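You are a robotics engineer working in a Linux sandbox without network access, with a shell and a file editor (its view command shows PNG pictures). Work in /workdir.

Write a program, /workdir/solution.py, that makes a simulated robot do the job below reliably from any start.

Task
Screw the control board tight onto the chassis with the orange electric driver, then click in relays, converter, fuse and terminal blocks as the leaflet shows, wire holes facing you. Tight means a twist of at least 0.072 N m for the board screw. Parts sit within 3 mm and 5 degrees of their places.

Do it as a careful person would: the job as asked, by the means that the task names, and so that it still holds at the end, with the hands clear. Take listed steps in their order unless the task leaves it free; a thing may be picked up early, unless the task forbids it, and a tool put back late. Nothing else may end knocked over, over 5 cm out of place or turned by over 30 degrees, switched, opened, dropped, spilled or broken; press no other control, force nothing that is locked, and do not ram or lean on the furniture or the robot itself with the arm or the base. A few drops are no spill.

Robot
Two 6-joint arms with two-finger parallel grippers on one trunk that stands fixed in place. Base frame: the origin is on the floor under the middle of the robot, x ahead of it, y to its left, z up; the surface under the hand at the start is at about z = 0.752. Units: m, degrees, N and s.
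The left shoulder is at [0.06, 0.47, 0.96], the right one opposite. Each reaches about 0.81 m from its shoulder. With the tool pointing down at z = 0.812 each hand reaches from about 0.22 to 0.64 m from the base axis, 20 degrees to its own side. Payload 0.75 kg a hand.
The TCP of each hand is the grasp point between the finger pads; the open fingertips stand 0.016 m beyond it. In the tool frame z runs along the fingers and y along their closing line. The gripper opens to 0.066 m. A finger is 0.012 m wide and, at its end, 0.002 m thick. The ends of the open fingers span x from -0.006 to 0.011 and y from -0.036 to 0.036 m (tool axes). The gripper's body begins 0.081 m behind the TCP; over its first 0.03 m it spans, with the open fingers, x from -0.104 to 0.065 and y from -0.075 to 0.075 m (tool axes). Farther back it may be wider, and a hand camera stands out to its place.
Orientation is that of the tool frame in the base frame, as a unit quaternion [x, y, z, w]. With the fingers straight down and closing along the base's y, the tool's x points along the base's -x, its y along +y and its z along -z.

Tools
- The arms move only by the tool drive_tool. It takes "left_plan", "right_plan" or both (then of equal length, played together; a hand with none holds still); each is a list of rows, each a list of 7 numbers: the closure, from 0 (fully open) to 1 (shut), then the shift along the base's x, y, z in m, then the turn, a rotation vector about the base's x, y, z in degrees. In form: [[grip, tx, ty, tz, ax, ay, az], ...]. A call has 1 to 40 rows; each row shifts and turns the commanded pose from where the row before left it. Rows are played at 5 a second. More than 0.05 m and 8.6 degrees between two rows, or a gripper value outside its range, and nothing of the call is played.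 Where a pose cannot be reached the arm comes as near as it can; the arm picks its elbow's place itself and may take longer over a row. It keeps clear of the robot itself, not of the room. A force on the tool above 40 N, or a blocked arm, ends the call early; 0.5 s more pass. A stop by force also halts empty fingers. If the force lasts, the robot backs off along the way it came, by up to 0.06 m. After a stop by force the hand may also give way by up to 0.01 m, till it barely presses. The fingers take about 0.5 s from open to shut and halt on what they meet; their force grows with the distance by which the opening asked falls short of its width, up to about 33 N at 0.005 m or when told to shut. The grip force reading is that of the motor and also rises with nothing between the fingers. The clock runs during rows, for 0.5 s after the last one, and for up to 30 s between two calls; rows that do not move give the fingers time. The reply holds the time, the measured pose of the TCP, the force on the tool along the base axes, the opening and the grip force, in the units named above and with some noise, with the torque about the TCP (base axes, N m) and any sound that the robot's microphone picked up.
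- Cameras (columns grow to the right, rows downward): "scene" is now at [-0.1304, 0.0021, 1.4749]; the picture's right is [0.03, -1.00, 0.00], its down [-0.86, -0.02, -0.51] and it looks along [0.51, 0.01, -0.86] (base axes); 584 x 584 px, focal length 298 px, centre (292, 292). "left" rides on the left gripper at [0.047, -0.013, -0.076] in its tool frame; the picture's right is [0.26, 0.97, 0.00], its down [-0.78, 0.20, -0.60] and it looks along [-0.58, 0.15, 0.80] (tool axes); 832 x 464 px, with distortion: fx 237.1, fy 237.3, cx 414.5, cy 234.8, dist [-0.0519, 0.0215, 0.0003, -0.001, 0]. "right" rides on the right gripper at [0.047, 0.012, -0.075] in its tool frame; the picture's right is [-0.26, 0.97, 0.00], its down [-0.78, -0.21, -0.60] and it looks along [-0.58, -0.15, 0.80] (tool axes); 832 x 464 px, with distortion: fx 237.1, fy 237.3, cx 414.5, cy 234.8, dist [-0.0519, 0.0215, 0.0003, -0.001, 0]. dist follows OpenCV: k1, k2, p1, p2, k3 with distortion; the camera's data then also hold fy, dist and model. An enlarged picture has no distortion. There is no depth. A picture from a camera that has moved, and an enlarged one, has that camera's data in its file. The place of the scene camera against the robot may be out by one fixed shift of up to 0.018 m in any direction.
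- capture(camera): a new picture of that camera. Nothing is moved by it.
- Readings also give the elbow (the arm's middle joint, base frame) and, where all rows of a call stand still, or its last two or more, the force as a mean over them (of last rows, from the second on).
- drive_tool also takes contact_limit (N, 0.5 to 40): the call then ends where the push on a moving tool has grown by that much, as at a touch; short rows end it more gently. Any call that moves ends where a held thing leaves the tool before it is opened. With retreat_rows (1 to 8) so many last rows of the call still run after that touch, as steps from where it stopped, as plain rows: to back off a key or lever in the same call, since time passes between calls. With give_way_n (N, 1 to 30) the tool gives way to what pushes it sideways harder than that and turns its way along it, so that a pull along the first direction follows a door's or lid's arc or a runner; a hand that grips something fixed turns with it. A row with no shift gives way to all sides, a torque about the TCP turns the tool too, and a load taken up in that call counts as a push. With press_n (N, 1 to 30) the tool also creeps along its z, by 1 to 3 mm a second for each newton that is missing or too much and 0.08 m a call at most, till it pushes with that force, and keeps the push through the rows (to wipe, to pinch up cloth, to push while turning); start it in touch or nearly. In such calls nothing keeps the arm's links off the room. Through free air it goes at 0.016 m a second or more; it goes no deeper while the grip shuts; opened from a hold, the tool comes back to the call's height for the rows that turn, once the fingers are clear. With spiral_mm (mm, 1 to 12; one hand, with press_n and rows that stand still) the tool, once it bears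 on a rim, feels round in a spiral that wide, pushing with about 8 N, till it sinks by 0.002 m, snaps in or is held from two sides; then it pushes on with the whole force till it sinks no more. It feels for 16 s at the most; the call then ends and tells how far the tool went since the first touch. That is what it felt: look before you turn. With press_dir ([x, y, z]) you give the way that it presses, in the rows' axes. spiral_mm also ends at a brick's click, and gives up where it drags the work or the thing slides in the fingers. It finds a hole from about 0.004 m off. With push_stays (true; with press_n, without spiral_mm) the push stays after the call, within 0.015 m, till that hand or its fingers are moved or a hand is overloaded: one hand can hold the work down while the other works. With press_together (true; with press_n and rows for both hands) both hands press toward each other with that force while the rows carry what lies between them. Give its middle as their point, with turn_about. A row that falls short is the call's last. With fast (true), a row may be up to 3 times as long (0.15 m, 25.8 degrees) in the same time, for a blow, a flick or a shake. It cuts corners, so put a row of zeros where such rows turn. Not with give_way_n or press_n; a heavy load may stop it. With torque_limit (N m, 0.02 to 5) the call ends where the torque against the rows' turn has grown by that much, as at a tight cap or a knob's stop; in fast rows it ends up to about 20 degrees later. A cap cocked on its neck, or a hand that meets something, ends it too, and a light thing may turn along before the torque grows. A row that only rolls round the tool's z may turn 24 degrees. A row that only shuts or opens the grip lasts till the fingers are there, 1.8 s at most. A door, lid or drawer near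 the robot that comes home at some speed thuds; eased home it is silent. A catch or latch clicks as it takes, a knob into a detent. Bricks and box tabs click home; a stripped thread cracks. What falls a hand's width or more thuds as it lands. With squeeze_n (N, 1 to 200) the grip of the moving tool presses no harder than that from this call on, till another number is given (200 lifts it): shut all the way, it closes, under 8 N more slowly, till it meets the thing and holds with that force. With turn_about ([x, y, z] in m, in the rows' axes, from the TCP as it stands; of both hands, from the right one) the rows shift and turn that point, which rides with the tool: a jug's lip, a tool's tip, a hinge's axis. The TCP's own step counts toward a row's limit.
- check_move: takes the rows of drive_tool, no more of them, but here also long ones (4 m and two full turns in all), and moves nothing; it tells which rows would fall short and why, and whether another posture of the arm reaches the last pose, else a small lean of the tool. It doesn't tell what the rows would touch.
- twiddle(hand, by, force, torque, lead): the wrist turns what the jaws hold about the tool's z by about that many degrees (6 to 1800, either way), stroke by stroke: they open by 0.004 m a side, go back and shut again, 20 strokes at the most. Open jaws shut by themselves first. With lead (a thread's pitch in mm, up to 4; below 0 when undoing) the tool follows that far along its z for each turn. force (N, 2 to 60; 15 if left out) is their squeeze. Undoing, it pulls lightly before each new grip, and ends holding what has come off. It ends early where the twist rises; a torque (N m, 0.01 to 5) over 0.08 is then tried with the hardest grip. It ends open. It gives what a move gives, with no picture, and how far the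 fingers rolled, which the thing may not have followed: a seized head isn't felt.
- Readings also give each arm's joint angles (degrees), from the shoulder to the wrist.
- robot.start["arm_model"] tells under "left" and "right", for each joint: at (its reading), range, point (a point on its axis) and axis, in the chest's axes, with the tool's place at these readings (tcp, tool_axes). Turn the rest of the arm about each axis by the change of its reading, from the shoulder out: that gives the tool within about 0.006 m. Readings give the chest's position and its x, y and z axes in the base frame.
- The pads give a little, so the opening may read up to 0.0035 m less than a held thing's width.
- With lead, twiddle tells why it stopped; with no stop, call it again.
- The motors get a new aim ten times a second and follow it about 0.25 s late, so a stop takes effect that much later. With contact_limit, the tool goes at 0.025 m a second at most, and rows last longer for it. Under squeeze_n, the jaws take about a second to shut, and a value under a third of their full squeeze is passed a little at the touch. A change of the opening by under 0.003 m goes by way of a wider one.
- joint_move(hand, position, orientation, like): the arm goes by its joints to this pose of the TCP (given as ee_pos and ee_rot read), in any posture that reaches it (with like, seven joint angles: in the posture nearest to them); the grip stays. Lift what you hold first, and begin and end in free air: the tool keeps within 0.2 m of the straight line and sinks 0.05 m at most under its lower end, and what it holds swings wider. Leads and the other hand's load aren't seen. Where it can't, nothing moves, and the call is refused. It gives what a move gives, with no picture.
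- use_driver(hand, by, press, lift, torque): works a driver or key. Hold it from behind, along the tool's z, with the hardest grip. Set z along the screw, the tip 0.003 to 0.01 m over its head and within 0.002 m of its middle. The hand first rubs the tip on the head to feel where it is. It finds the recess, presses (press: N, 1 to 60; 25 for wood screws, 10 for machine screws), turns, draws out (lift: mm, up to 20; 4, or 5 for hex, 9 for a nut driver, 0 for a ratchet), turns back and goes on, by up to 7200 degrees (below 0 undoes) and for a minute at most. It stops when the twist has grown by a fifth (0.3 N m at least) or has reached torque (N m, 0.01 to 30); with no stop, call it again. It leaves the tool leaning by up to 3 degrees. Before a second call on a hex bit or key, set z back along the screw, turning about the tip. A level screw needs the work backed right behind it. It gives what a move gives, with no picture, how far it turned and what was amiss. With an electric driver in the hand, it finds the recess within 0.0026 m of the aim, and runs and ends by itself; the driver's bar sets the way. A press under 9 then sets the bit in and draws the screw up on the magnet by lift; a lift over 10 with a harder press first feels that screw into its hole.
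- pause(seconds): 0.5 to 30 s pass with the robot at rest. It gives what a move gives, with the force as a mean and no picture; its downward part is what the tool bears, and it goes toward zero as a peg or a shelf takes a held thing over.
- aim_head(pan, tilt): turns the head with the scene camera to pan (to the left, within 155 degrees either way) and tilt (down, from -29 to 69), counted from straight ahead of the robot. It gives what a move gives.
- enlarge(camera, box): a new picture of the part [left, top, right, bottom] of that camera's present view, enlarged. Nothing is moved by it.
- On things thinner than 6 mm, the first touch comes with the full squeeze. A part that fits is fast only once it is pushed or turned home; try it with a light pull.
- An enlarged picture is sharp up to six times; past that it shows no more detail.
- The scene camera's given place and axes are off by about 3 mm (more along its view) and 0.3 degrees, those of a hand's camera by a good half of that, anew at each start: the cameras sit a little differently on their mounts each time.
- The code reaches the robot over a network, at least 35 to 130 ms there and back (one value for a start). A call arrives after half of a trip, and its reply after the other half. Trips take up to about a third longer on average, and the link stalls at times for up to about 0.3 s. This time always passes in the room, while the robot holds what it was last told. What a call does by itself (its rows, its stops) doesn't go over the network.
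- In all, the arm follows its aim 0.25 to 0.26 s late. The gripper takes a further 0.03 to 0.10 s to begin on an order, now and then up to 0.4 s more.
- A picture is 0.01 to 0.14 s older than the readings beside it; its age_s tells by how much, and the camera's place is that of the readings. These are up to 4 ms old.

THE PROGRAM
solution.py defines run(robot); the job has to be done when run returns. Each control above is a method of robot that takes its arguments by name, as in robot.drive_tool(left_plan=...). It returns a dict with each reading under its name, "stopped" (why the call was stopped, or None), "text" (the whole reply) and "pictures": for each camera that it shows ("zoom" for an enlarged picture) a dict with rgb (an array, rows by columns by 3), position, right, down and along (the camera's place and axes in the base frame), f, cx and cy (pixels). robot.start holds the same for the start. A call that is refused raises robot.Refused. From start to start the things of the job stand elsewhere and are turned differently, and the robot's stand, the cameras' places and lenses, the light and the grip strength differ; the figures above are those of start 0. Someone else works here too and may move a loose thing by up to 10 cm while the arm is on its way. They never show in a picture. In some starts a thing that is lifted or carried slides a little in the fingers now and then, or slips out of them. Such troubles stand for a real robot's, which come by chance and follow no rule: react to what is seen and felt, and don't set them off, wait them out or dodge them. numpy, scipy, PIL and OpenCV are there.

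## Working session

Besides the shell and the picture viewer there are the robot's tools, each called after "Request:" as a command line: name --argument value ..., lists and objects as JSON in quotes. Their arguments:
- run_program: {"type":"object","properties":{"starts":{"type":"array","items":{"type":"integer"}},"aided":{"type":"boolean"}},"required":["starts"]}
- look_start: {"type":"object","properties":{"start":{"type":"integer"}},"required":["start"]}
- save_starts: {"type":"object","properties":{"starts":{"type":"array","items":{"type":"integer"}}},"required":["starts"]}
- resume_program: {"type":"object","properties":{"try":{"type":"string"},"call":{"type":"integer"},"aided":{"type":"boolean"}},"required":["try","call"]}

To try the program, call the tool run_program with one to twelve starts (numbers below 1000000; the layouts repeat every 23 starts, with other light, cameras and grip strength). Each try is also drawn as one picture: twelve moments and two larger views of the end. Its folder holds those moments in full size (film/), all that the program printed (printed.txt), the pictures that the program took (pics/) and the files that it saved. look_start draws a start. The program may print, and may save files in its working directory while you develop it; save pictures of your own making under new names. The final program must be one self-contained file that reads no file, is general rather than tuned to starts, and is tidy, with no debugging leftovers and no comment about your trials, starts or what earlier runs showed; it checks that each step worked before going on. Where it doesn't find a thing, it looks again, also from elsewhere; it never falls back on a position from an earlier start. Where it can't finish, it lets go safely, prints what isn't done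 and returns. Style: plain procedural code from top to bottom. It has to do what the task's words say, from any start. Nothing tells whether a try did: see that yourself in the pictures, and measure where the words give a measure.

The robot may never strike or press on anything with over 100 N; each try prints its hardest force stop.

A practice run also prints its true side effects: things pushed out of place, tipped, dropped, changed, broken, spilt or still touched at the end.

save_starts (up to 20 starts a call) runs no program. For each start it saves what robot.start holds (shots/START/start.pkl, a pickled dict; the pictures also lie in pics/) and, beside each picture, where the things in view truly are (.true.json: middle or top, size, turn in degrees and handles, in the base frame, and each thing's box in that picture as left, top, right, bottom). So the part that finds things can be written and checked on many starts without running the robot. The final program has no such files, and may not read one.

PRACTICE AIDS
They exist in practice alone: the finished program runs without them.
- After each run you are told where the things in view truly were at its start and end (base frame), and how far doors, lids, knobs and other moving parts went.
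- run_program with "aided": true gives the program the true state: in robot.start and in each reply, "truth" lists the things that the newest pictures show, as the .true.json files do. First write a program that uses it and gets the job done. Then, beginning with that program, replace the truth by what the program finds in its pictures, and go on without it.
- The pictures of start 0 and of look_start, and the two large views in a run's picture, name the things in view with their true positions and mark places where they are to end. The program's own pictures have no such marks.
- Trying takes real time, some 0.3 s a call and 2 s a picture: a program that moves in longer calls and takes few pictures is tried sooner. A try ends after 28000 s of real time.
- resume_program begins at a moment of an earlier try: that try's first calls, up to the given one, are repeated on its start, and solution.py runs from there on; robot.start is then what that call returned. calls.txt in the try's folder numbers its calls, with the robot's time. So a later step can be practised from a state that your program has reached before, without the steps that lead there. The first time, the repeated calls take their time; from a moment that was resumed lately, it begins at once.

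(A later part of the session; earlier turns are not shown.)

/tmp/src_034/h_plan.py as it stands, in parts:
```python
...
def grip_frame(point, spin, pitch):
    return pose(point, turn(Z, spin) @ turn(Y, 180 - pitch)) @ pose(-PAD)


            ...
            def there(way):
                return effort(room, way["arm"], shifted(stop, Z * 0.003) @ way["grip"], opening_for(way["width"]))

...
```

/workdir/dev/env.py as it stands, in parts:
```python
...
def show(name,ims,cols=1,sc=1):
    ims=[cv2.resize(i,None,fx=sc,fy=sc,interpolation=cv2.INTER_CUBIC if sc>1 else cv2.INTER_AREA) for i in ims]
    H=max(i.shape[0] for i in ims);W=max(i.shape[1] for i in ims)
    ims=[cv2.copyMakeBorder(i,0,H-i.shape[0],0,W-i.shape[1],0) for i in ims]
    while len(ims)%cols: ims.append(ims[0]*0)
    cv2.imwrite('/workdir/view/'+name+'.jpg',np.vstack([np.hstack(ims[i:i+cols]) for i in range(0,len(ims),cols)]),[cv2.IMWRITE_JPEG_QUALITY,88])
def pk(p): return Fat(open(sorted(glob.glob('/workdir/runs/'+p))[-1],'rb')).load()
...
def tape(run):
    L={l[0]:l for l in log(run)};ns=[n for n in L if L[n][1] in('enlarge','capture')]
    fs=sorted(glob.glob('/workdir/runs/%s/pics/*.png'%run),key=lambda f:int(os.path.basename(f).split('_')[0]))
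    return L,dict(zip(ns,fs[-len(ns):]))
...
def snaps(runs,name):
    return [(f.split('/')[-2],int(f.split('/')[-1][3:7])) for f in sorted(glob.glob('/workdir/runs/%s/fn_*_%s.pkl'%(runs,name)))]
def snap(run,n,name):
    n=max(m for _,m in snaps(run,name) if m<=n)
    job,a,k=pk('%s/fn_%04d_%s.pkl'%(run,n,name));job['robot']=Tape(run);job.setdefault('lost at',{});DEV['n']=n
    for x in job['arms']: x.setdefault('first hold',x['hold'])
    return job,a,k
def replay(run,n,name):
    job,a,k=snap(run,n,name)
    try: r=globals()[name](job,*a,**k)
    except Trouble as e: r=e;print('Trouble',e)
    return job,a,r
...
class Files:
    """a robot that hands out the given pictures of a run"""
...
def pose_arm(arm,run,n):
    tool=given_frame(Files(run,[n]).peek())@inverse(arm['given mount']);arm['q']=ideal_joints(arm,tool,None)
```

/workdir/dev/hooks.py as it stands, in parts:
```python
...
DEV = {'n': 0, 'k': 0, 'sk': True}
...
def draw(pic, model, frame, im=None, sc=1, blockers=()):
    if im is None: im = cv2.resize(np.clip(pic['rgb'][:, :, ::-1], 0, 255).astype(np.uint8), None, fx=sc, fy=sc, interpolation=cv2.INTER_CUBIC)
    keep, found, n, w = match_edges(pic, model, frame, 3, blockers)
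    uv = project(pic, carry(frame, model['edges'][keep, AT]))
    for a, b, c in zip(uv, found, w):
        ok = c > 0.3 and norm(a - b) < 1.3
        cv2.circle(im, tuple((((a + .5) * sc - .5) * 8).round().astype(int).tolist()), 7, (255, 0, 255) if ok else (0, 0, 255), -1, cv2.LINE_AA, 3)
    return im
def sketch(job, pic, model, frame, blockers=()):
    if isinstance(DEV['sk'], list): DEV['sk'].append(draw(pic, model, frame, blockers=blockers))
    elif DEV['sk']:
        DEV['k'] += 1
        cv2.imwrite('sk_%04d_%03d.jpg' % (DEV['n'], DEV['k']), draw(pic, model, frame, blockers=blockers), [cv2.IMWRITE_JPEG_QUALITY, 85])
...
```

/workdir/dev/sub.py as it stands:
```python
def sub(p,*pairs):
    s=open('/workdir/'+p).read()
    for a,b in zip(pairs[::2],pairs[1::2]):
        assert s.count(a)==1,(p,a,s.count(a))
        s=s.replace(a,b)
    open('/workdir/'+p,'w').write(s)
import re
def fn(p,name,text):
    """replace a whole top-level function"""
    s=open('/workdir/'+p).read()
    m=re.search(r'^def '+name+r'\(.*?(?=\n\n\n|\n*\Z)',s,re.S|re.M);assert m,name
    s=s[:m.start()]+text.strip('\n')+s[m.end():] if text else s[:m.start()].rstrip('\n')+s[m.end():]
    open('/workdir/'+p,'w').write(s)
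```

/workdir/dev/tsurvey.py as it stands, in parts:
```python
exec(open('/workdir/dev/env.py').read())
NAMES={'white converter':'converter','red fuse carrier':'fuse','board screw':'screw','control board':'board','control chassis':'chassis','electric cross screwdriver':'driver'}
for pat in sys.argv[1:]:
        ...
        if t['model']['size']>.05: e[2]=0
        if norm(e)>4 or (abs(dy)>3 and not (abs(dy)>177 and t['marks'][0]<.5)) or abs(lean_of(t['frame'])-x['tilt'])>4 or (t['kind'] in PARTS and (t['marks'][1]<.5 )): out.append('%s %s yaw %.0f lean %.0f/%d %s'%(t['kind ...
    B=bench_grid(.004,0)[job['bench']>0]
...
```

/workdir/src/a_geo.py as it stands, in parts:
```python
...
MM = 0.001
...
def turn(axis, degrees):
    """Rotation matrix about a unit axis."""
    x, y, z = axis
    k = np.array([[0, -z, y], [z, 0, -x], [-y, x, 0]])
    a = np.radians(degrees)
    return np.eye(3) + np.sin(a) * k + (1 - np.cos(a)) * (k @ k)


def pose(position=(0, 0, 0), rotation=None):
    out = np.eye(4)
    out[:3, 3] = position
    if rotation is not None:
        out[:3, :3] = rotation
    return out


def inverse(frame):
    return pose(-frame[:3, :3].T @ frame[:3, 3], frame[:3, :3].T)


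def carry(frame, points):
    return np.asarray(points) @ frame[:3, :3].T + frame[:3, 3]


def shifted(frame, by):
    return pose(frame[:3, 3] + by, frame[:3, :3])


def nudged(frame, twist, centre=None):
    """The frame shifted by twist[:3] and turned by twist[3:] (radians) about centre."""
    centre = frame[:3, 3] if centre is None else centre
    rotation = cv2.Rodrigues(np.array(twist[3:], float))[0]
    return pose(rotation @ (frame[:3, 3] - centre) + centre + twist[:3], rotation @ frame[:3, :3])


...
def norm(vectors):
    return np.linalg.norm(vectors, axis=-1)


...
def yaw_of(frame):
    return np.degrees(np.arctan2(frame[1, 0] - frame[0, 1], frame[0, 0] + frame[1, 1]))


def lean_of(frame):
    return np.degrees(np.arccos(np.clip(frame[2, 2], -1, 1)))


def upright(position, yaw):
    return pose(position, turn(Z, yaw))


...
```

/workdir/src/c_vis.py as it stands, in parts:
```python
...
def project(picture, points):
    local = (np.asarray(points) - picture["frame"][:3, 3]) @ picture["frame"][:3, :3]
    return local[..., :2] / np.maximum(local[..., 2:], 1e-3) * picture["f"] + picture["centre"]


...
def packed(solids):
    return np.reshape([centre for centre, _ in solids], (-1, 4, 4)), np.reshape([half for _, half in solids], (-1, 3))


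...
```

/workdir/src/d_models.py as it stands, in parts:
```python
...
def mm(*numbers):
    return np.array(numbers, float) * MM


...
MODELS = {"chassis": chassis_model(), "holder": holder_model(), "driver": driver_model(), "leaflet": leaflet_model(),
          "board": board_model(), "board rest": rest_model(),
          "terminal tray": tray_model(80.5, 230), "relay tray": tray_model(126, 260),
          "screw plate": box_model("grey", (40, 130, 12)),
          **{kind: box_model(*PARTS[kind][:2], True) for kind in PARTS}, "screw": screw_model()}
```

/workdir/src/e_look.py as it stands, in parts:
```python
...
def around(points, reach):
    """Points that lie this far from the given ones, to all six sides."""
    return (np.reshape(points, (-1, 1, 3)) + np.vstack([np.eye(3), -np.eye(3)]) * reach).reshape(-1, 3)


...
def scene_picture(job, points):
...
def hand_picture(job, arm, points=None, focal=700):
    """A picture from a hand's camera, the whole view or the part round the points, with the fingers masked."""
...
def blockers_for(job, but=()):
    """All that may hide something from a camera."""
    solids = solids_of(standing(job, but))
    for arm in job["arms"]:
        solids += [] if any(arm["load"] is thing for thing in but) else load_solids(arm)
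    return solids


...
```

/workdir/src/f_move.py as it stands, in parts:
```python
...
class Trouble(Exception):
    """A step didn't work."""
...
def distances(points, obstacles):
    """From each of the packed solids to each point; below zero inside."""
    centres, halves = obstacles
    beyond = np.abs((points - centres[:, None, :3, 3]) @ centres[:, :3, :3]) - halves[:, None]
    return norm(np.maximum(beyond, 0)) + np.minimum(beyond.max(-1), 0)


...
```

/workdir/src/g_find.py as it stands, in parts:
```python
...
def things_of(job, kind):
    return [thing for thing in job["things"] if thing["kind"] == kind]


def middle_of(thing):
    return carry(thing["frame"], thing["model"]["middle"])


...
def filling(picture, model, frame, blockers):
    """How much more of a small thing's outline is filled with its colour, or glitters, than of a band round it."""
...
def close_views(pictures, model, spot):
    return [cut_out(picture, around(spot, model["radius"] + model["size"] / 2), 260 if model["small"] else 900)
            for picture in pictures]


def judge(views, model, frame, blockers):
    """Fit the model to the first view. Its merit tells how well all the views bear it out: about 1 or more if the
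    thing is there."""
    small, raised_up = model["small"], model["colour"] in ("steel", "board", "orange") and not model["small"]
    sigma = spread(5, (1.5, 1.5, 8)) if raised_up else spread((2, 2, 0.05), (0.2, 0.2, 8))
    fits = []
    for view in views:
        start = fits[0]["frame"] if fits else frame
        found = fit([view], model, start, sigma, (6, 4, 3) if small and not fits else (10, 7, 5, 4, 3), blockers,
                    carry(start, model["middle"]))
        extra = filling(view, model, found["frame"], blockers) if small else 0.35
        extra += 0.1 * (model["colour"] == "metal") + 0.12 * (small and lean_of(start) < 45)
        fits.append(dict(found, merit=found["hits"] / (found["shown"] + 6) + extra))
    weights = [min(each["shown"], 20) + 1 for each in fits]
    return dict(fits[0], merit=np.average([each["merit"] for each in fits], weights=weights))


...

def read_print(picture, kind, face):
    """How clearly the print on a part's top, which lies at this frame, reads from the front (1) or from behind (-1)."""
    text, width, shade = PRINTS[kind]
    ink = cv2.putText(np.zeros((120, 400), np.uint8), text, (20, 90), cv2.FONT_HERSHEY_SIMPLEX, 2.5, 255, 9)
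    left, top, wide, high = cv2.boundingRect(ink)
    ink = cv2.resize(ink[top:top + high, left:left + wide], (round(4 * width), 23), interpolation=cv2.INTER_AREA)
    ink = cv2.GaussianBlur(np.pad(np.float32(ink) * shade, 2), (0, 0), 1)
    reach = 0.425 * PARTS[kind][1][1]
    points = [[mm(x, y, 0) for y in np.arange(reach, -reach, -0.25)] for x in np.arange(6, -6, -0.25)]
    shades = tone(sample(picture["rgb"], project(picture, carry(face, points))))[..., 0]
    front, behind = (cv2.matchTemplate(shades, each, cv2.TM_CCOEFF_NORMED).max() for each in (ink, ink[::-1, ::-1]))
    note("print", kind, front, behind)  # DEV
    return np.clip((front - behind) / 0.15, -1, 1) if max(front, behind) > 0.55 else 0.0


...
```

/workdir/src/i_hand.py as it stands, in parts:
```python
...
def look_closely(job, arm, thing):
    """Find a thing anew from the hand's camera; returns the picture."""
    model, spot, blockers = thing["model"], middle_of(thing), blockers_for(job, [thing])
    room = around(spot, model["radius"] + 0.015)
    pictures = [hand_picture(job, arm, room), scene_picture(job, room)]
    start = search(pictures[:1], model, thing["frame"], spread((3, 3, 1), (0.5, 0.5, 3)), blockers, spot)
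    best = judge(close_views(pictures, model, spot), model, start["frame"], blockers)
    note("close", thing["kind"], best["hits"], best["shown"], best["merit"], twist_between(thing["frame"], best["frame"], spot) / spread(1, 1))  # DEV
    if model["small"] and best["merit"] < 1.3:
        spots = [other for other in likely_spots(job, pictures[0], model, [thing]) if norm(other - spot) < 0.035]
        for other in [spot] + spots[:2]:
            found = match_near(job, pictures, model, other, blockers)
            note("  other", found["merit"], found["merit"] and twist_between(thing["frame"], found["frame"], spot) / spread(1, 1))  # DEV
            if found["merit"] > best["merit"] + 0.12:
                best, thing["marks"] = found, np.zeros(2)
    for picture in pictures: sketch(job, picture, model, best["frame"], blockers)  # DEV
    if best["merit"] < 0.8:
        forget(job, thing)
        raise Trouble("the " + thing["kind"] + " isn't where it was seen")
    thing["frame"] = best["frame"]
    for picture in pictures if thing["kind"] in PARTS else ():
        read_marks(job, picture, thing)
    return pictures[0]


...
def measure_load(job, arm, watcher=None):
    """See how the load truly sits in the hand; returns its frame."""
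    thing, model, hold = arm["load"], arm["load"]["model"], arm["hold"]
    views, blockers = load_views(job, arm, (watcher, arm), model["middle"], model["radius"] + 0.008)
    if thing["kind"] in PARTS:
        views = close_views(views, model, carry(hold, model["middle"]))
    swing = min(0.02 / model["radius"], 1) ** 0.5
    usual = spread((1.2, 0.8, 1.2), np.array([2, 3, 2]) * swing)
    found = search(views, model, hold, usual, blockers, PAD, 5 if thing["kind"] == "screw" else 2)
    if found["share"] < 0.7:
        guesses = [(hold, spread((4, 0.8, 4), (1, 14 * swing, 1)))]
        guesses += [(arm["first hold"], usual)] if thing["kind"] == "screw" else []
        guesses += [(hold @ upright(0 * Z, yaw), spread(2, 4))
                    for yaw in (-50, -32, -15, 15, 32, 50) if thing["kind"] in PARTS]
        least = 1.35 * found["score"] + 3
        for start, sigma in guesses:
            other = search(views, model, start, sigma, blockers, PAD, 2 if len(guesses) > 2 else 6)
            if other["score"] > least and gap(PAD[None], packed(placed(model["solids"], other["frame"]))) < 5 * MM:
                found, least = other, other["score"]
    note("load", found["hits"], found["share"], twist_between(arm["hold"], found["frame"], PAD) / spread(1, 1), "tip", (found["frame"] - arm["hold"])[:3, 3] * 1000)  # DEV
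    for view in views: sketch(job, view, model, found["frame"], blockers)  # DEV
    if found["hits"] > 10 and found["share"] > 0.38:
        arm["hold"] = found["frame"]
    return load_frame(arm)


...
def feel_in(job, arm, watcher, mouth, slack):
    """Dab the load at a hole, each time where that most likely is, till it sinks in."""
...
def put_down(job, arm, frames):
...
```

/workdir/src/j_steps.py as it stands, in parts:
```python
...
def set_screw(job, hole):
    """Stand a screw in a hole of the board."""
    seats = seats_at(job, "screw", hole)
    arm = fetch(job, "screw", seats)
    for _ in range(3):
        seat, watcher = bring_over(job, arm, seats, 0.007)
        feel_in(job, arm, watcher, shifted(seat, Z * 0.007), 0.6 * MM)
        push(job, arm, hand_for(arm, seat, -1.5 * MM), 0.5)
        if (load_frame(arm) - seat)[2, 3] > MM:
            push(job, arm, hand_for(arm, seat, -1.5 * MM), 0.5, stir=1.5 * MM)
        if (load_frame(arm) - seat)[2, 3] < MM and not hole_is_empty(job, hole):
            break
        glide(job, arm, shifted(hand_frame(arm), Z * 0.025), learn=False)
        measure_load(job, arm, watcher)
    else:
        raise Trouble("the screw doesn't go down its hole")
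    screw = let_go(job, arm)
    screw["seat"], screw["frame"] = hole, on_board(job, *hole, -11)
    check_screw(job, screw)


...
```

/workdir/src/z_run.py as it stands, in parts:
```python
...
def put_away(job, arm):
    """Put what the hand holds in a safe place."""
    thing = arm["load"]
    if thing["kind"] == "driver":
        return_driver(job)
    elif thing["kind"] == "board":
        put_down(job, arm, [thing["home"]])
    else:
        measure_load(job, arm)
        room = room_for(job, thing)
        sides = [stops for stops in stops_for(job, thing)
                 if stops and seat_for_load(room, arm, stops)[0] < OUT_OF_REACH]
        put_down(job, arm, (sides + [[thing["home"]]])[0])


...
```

View /workdir/view/a.jpg

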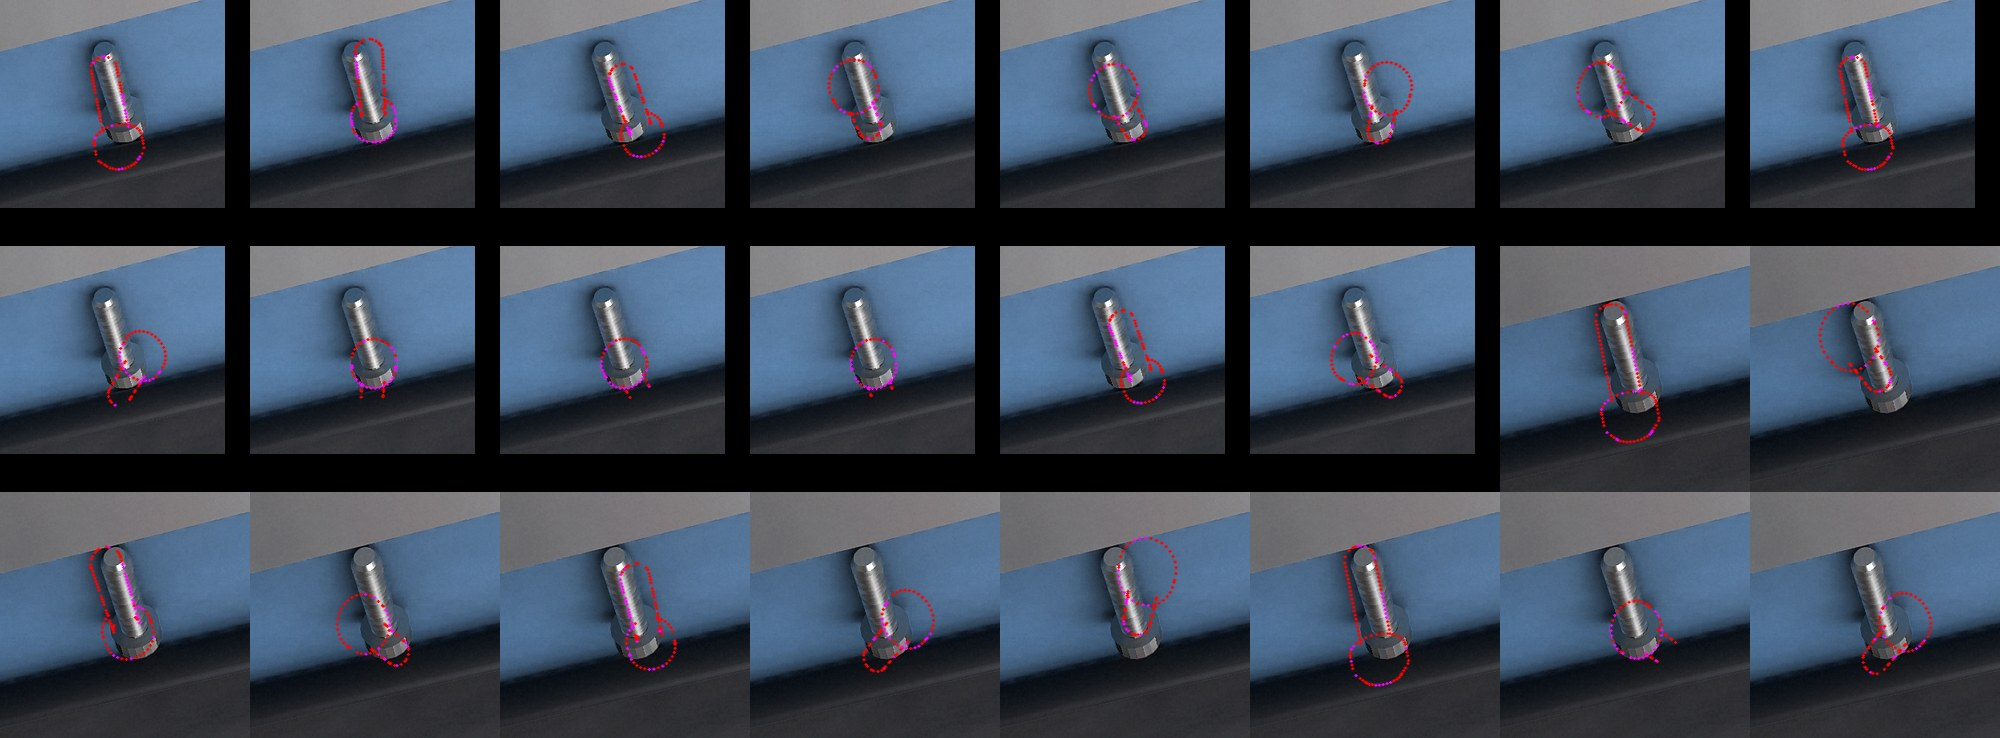

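```bash
cd /workdir && cat > /tmp/t2.py <<'E'
exec(open('/workdir/dev/env.py').read())
R='045_start240'
job,a,k=snap('046_start240',235,'measure_load')
arm,w=a;things_of(job,'grey terminal block')[0]['frame']=None
print(arm['hold'])
arm['hold']=arm['first hold']=inverse(grip_frame(mm(0,0,17.3),0,-30));print(arm['hold'])
DEV['sk']=[]
for n in (305,313):
    pose_arm(arm,R,n+2);pose_arm(w,R,n+1);job['robot']=Files(R,[n,n+1,n+2])
    if n==305: measure_load(job,arm,w)
show('a',DEV['sk'],3,.7)
import re
S=[]
for f in sorted(glob.glob('/workdir/runs/0[34]*/out.txt')):
    t=open(f).read()
    for part in t.split('STEP ')[1:]:
        if 'set a screw' in part.split('\n')[0]:
            S+=[(float(m[3]),int(m[2]),f.split('/')[-2],m[1]) for m in re.finditer(r'\[(\d+)\] load (\d+) ([\d.]+)',part)]
S.sort();print(len(S),np.percentile([s[0] for s in S],[1,5,25,50]));print(*S[:30],sep='\n')
E
python3 /tmp/t2.py
```

```text
[[-0.5   0.   -0.87  0.02]
 [ 0.    1.    0.   -0.  ]
 [ 0.87  0.   -0.5   0.02]
 [ 0.    0.    0.    1.  ]]
[[-0.87  0.    0.5  -0.01]
 [ 0.    1.    0.    0.  ]
 [-0.5   0.   -0.87  0.03]
 [ 0.    0.    0.    1.  ]]
[232] pin 68 0.8 [-0.86 -0.99 -0.68 -0.02 -0.04 -0.04]
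[232] pin 142 0.922 [-0.07 -0.06 -0.   -0.04 -0.06  0.16]
[232] pin 73 0.924 [-0.04 -0.75  0.35 -0.03 -0.01  0.23]
[232] load 9 0.214 [ 2.7  -0.22  0.84  0.06 -2.73 -0.01] tip [ 2.   -0.24  0.41]
635 [0.51 0.61 0.7  0.76]
(0.404, 21, '043_start220', '143')
(0.41, 25, '043_start220', '132')
(0.433, 26, '032_start117', '273')
(0.433, 39, '037_start156', '334')
(0.467, 21, '040_start173', '187')
(0.5, 25, '031_start106', '204')
(0.5, 39, '037_start156', '354')
(0.518, 43, '032_start121', '124')
(0.519, 55, '030_start80', '241')
(0.537, 44, '037_start156', '150')
(0.541, 33, '040_start174', '126')
(0.541, 66, '030_start80', '245')
(0.561, 32, '042_start191', '199')
(0.564, 44, '040_start174', '169')
(0.567, 17, '032_start117', '153')
(0.569, 29, '031_start99', '203')
(0.57, 49, '032_start102', '274')
(0.571, 64, '036_start149', '208')
(0.577, 41, '041_start176', '139')
(0.578, 26, '030_start87', '182')
(0.583, 49, '037_start144', '111')
(0.586, 51, '037_start156', '344')
(0.587, 27, '040_start168', '227')
(0.587, 44, '040_start173', '91')
(0.587, 44, '044_start224', '155')
(0.59, 49, '041_start180', '168')
(0.593, 48, '030_start80', '208')
(0.593, 48, '044_start225', '116')
(0.597, 43, '044_start233', '128')
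(0.603, 44, '040_start168', '116')
```

View /workdir/view/a.jpg

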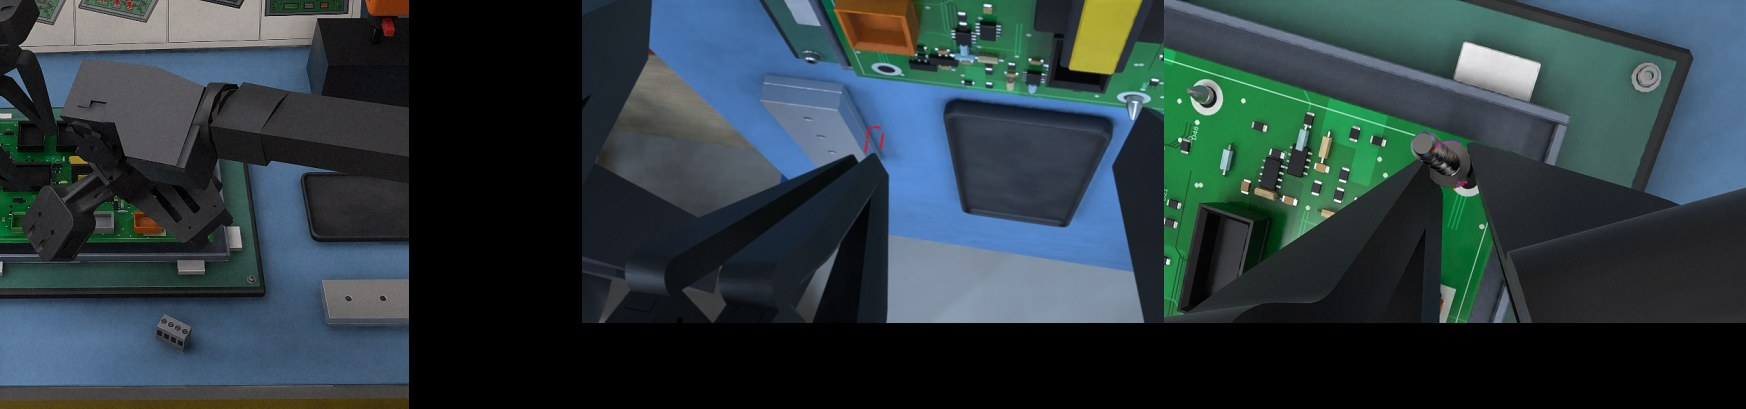

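```bash
cd /workdir && cat > /tmp/t1.py <<'E'
exec(open('/workdir/dev/env.py').read())
R='045_start240'
job,a,k=snap('046_start240',221,'look_closely')
arm,thing=a;things_of(job,'grey terminal block')[0]['frame']=None
ims=[]
for n in (283,287):
    pose_arm(arm,R,n);job['robot']=Files(R,[n,n+1])
    model,spot,blockers=thing['model'],middle_of(thing),blockers_for(job,[thing])
    room=around(spot,.03)
    pictures=[hand_picture(job,arm,room),scene_picture(job,room)]
    views=close_views(pictures,model,spot)
    for yaw in range(-45,30,10):
        f=upright(mm(411.5,-307.6,744.83),yaw)@pose(rotation=turn(Y,82))@pose(-Z*.018)
        r=judge(views,model,f,blockers);F=r['frame']
        print(n,yaw,'%.2f'%filling(views[0],model,f,blockers),carry(F,Z*.018)*1000,'%.0f %.0f'%(yaw_of(F),lean_of(F)),r['hits'],r['shown'],'%.2f %.2f'%(r['merit'],filling(views[0],model,F,blockers)))
        ims.append(draw(views[0],model,F,None,1,blockers))
show('a',ims[:24],8,1)
E
python3 /tmp/t1.py
```

```text
283 -45 0.17 [ 412.08 -308.11  744.83] -37 82 23 85 0.54 0.21
283 -35 0.16 [ 412.28 -308.01  744.83] -29 82 26 85 0.56 0.19
283 -25 0.18 [ 412.38 -308.03  744.83] -19 82 21 84 0.55 0.23
283 -15 0.24 [ 412.39 -307.78  744.83] -9 82 28 85 0.72 0.34
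283 -5 0.41 [ 412.42 -307.74  744.83] -6 82 31 88 0.85 0.45
283 5 0.62 [ 412.42 -307.45  744.83] 7 82 30 83 1.03 0.63
283 15 0.46 [ 412.34 -307.24  744.83] 14 82 29 85 0.91 0.53
283 25 0.29 [ 412.14 -307.24  744.83] 18 82 27 80 0.83 0.45
287 -45 0.16 [ 411.93 -308.31  744.83] -36 82 28 92 0.55 0.18
287 -35 0.16 [ 411.84 -308.19  744.83] -31 82 29 92 0.56 0.19
287 -25 0.13 [ 411.9  -308.12  744.83] -24 82 29 93 0.51 0.14
287 -15 0.22 [ 412.02 -308.02  744.83] -11 82 28 88 0.71 0.34
287 -5 0.45 [ 412.02 -307.9   744.83] -7 82 30 93 0.79 0.42
287 5 0.71 [ 411.93 -307.69  744.83] 4 82 39 89 1.18 0.72
287 15 0.50 [ 412.03 -307.37  744.83] 14 82 34 90 0.98 0.57
287 25 0.29 [ 412.08 -307.17  744.83] 24 82 27 88 0.70 0.34
```

View /workdir/view/a.jpg

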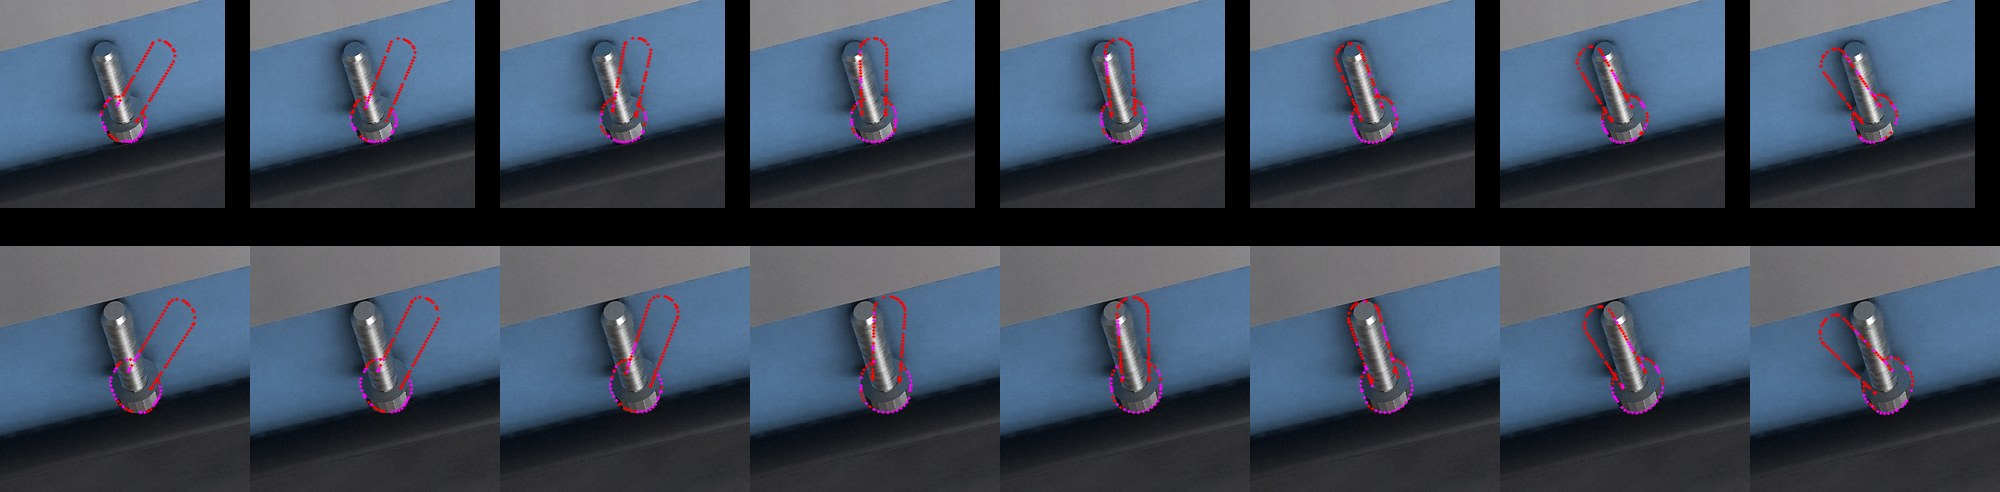

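```bash
cd /workdir && cat > dev/tscrew.py <<'E'
exec(open('/workdir/dev/env.py').read())
# close looks at screws that truly lie, or were taken to lie
import re
out=[];ims=[]
cases=[]
for f in sorted(glob.glob('/workdir/runs/0[34]*/out.txt')):
    run=f.split('/')[-2];ns=[n for _,n in snaps(run,'look_closely')]
    for m in re.finditer(r'\[(\d+)\] close screw \d+ \d+ ([-\d.]+)',open(f).read()):
        if int(m[1])-2 in ns: cases.append((run,int(m[1])-2,float(m[2])))
for run,n,merit in cases:
    try:
        job,a,k=pk('%s/fn_%04d_look_closely.pkl'%(run,n))
        if lean_of(a[1]['frame'])<45 and merit>1.3: continue
        spot=middle_of(a[1]);o=io.StringIO();DEV['sk']=[]
        with contextlib.redirect_stdout(o): job,a,r=replay(run,n,'look_closely')
    except Exception as e: print(run,n,'skip',repr(e)[:60]);continue
    L=tape(run)[0];t=None
    for m in sorted(L,key=lambda m:abs(m-n-2)):
        T=[x for x in L[m][3].get('truth') or [] if x['name']=='board screw' and norm(x['centre']-spot)<.03 and x['centre'][2]<spot[2]+.015]
        if T: t=T[0];break
    F=a[1]['frame']
    if F is None: print(run,n,'gone',t and t['tilt'])
    else:
        print(run,n,'yaw %.0f lean %.0f'%(yaw_of(F),lean_of(F)),t and t['tilt'],t and ((carry(F,Z*.01)-t['centre'])*1000).round())
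        if lean_of(F)>45:
            u=project(r,carry(F,Z*.01)).astype(int);im=cv2.getRectSubPix(DEV['sk'][0],(170,170),tuple(map(float,u)))
            ims.append(cv2.putText(im,run[:3]+'_'+run[9:]+' %d'%n,(2,12),0,.4,(255,255,0)))
    tape.cache_clear()
show(sys.argv[1],ims,11,1)
E
cp -r src /tmp/src_045; time python3 dev/tscrew.py b > /tmp/before.txt; wc -l /tmp/before.txt; python3 - <<'E'
import sys
sys.path.insert(0,'/workdir/dev')
from sub import *
sub('src/g_find.py','''    thing is there."""
    small, raised_up''','''    thing is there. A solid in which a screw would be buried doesn't excuse its not being seen."""
    if model["colour"] == "metal":
        gaps = distances(carry(frame, np.outer(mm(3, 7, 11), Z)), packed(blockers)).min(1)
        blockers = [box for box, apart in zip(blockers, gaps) if apart > 1.5 * MM]
    small, raised_up''')
sub('src/g_find.py','''def read_print(''','''def find_shank(pictures, found, blockers):
    """Swing a lying screw about its head, which is easier to fit, to where its thread glitters."""
    model, head = MODELS["screw"], carry(found["frame"], Z * 0.018)
    views = close_views(pictures, model, head)
    frames = [nudged(found["frame"], np.r_[0 * Z, Z * angle], head) for angle in np.radians(range(0, 360, 6))]
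    frame = max(frames, key=lambda frame: filling(views[0], model, frame, []))
    return max(found, judge(views, model, frame, blockers), key=lambda each: each["merit"])


def read_print(''')
sub('src/i_hand.py','''    for picture in pictures: sketch(job, picture, model, best["frame"], blockers)  # DEV
''','''    if thing["kind"] == "screw" and lean_of(best["frame"]) > 45:
        best = find_shank(pictures, best, blockers)
    for picture in pictures: sketch(job, picture, model, best["frame"], blockers)  # DEV
''')
E
python3 dev/tscrew.py a > /tmp/after.txt; diff /tmp/before.txt /tmp/after.txt | grep '^[<>]' | sort -s -k2,2 -k3,3n | cut -c1-80
```

```text
170 /tmp/before.txt
< 031_start117 224 yaw -1 lean 82 81 [ 5. -3.  1.]
> 031_start117 224 yaw -3 lean 82 81 [ 5. -3.  1.]
< 036_start148 217 yaw -7 lean 82 81 [-5. -5.  1.]
> 036_start148 217 yaw -6 lean 82 81 [-5. -5.  1.]
< 037_start144 92 gone None
> 037_start144 92 yaw -4 lean 82 None None
< 037_start144 224 gone None
> 037_start144 224 yaw -3 lean 82 None None
< 037_start151 260 yaw -94 lean 82 None None
> 037_start151 260 yaw -101 lean 82 None None
< 037_start151 264 gone None
> 037_start151 264 yaw 8 lean 82 None None
< 037_start151 319 yaw -0 lean 0 None None
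> 037_start151 319 gone None
< 037_start151 425 yaw -173 lean 82 None None
> 037_start151 425 gone None
< 037_start152 348 yaw 96 lean 82 81 [0. 3. 1.]
> 037_start152 348 yaw 100 lean 82 81 [1. 3. 1.]
< 037_start153 143 yaw -132 lean 82 81 [3. 6. 0.]
> 037_start153 143 yaw -133 lean 82 81 [3. 6. 0.]
< 037_start154 227 yaw -98 lean 82 81 [11. -1.  1.]
> 037_start154 227 yaw -93 lean 82 81 [11. -1.  1.]
< 037_start154 320 yaw -91 lean 82 81 [ 8. -1.  1.]
> 037_start154 320 yaw -101 lean 82 81 [10. -1.  1.]
< 037_start154 324 yaw -86 lean 82 81 [ 9. -2.  0.]
> 037_start154 324 yaw -92 lean 82 81 [ 9. -2.  0.]
< 037_start155 76 yaw -16 lean 82 81 [-3. -8.  1.]
> 037_start155 76 yaw -8 lean 82 81 [-3. -9.  1.]
< 037_start155 254 yaw 170 lean 82 81 [-6. -9.  1.]
> 037_start155 254 yaw 173 lean 82 81 [-6. -9.  1.]
< 040_start163 40 yaw 1 lean 82 81 [-3. -2.  1.]
> 040_start163 40 yaw -1 lean 82 81 [-3. -2.  1.]
< 040_start171 216 yaw 3 lean 82 81 [-1.  3.  1.]
> 040_start171 216 yaw -10 lean 82 81 [-1.  5.  1.]
< 041_start178 40 yaw 174 lean 82 81 [ 4. -1.  1.]
> 041_start178 40 yaw 173 lean 82 81 [ 4. -1.  1.]
< 041_start186 40 yaw 2 lean 82 81 [ 2. -3.  0.]
> 041_start186 40 yaw 1 lean 82 81 [ 2. -3.  0.]
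< 041_start186 193 yaw -3 lean 82 81 [ 4. -4.  1.]
> 041_start186 193 yaw -4 lean 82 81 [ 4. -4.  1.]
< 044_start217 76 yaw -12 lean 82 81 [ 3. -2.  1.]
> 044_start217 76 yaw -3 lean 82 81 [ 3. -3.  1.]
< 044_start224 40 yaw 173 lean 82 81 [ 5. -9.  1.]
> 044_start224 40 yaw 174 lean 82 81 [ 5. -9.  1.]
< 044_start224 242 yaw 172 lean 82 81 [ 4. -8.  1.]
> 044_start224 242 yaw 177 lean 82 81 [ 4. -7.  1.]
< 044_start232 40 yaw 4 lean 82 81 [0. 6. 1.]
> 044_start232 40 yaw 1 lean 82 81 [0. 6. 1.]
real	2m43.985s
user	2m23.082s
sys	0m4.231s
```

View /workdir/view/a.jpg

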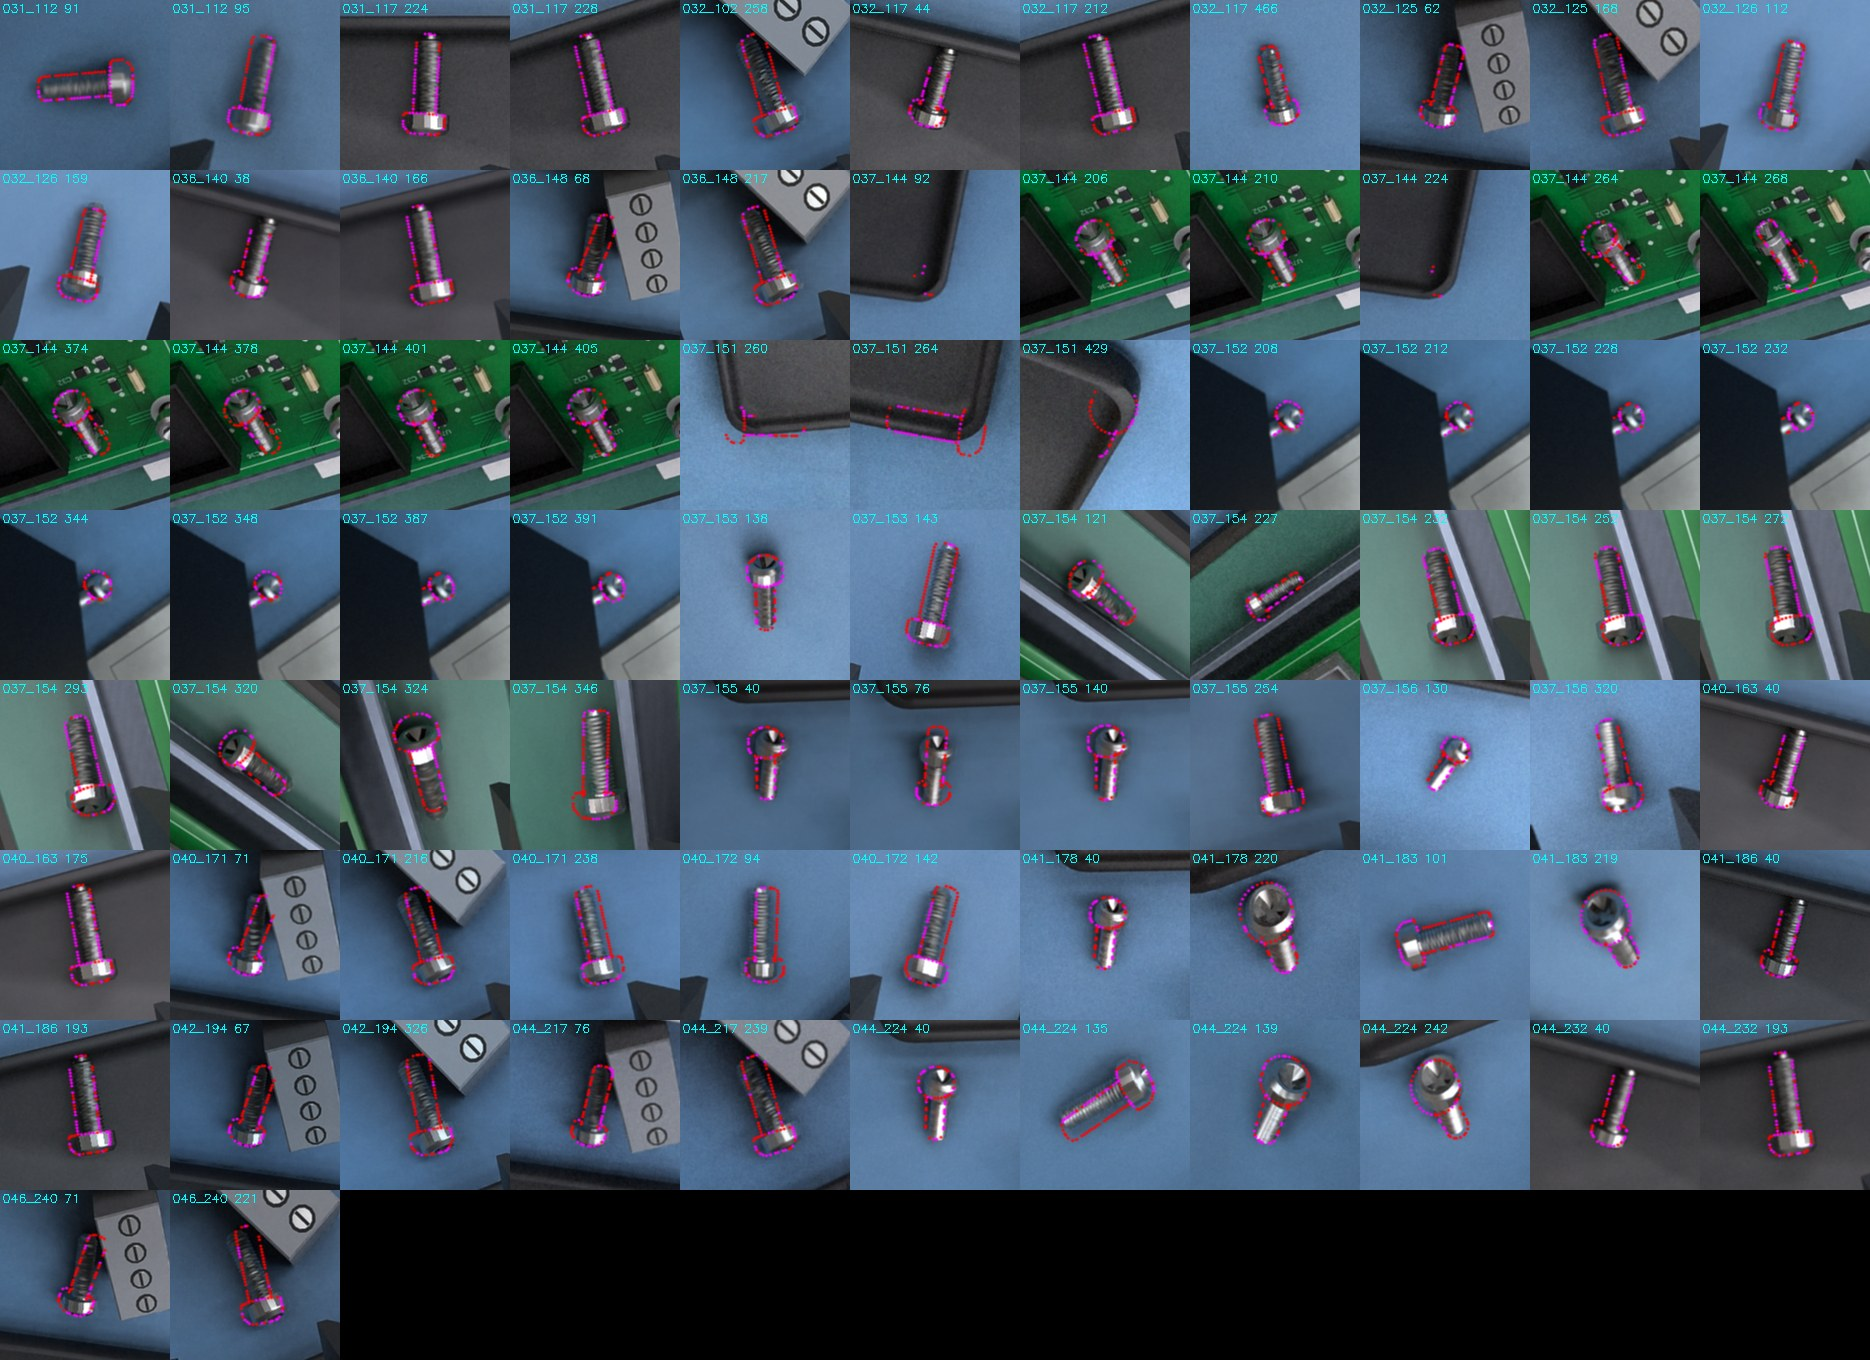

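```bash
cd /workdir && python3 - <<'E'
import sys,glob,re
sys.path.insert(0,'/workdir/dev')
from sub import *
sub('src/g_find.py','''    frame = max(frames, key=lambda frame: filling(views[0], model, frame, []))
    return max(found, judge(views, model, frame, blockers), key=lambda each: each["merit"])''','''    swung = judge(views, model, max(frames, key=lambda frame: filling(views[0], model, frame, [])), blockers)
    return swung if swung["merit"] > found["merit"] and swung["hits"] > 12 else found''')
sub('src/i_hand.py','''    if found["hits"] > 10 and found["share"] > 0.38:
        arm["hold"]''','''    arm["load seen"] = found["hits"] > 10 and found["share"] > 0.38
    if arm["load seen"]:
        arm["hold"]''')
sub('src/j_steps.py','''        feel_in(job, arm, watcher, shifted(seat, Z * 0.007), 0.6 * MM)''','''        if not arm["load seen"] and job["failures"] < 3:
            raise Trouble("the screw doesn't point down from the fingers")
        feel_in(job, arm, watcher, shifted(seat, Z * 0.007), 0.6 * MM)''')
sub('src/z_run.py','''    """Put what the hand holds in a safe place."""''','''    """Put what the hand holds in a safe place; a screw that can't be made out in it goes down the way it lay."""''')
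sub('src/z_run.py','''        put_down(job, arm, (sides + [[thing["home"]]])[0])''','''        if thing["kind"] == "screw" and not arm["load seen"]:
            sides.reverse()
        put_down(job, arm, (sides + [[thing["home"]]])[0])''')
S=[]
for f in sorted(glob.glob('/workdir/runs/0[34]*/out.txt')):
    t=open(f).read()
    for part in t.split('STEP ')[1:]:
        if 'set a screw' in part.split('\n')[0]:
            S+=[(int(m[2]),float(m[3]),f.split('/')[-2],m[1]) for m in re.finditer(r'\[(\d+)\] load (\d+) ([\d.]+)',part)]
print(sorted(S)[:12])
E
cat > /tmp/t1.py <<'E'
exec(open('/workdir/dev/env.py').read())
R='045_start240'
for yaw in (180,-172,-160,0):
  for n in (283,287):
    job,a,k=snap('046_start240',221,'look_closely')
    arm,thing=a;things_of(job,'grey terminal block')[0]['frame']=None
    thing['frame']=upright(mm(410.4,-307.6,744.83),yaw)@pose(rotation=turn(Y,82))@pose(-Z*.018)
    pose_arm(arm,R,n);job['robot']=Files(R,[n,n+1])
    look_closely(job,arm,thing);print('=>',yaw_of(thing['frame']),lean_of(thing['frame']),carry(thing['frame'],Z*.018)*1000)
E
python3 /tmp/t1.py
```

```text
[(10, 0.909, '037_start156', '274'), (15, 0.714, '037_start156', '266'), (15, 0.75, '041_start184', '175'), (17, 0.567, '032_start117', '153'), (17, 0.773, '041_start184', '180'), (17, 0.81, '040_start166', '114'), (20, 0.8, '037_start156', '250'), (21, 0.404, '043_start220', '143'), (21, 0.467, '040_start173', '187'), (21, 0.656, '032_start117', '163'), (21, 0.913, '037_start156', '256'), (22, 0.733, '041_start183', '95')]
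[221] close screw 30 54 1.07 [ 0.3   0.15 -0.17  0.   -0.01  1.39]
[221]   other 1.18 [ 0.03  0.54  0.   -0.   -0.02  5.05]
[221]   other 1.22 [ 0.04  0.53  0.    0.   -0.02  4.93]
=> -175.0697502246311 82.02207155203837 [ 410.46 -307.58  744.83]
[221] close screw 30 52 1.14 [-0.25 -0.05 -0.03  0.    0.02  1.11]
[221]   other 1.25 [-0.33  0.98  0.    0.   -0.03 12.37]
[221]   other 1.18 [-0.35  1.    0.    0.   -0.01 12.44]
=> -178.88759004086575 81.98058466222683 [ 410.15 -307.77  744.8 ]
[221] close screw 34 54 1.15 [ 0.48 -0.37 -0.26 -0.01 -0.03 -3.64]
[221]   other 1.16 [ 0.12 -0.31  0.    0.   -0.03 -3.22]
[221]   other 1.22 [ 0.09 -0.3   0.    0.   -0.02 -3.07]
=> -175.63231268464446 82.02983326900441 [ 410.84 -307.59  744.57]
[221] close screw 33 54 1.18 [-0.01 -0.82 -0.13 -0.01 -0.02 -6.12]
[221]   other 1.18 [-0.25 -0.87  0.    0.   -0.   -6.87]
[221]   other 1.18 [-0.29  0.18  0.    0.   -0.01  4.44]
=> -178.11073603876886 82.02320885359099 [ 410.33 -307.78  744.69]
[221] close screw 30 63 0.957 [-0.18 -0.2   0.15 -0.01  0.02 -0.22]
[221]   other 1.16 [  0.42  -1.51   0.     0.01  -0.04 -15.24]
[221]   other 1.22 [  0.39  -1.5    0.     0.    -0.02 -15.07]
=> -175.2402026879888 82.0378902171851 [ 410.48 -307.57  744.83]
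[221] close screw 24 61 0.954 [-0.66 -0.37  0.2  -0.01  0.03 -0.36]
[221]   other 1.19 [-0.01 -1.03  0.    0.   -0.01 -7.4 ]
[221]   other 1.18 [ 0.01 -1.03  0.    0.   -0.01 -7.56]
=> -167.40447671325003 82.00571086776704 [ 410.18 -307.9   744.83]
[221] close screw 31 88 0.805 [ 1.82  0.53  0.16  0.03  0.03 -6.49]
[221]   other 0.987 [ 3.15 -1.76  0.   -0.   -0.    3.6 ]
[221]   other 1.22 [  11.92    0.53    0.      0.03    0.   -175.07]
=> -175.0697502246311 82.02207155203837 [ 410.46 -307.58  744.83]
[221] close screw 42 89 1.19 [ 0.87 -0.47  0.42 -0.01 -0.09  3.47]
[221]   other 0.911 [ -7.    -1.92   8.01  -0.02 -82.     0.05]
[221]   other 1.18 [  11.53    1.      0.      0.01    0.   -167.56]
=> 3.9946798935358787 81.90334784521622 [ 411.26 -307.69  745.26]
```

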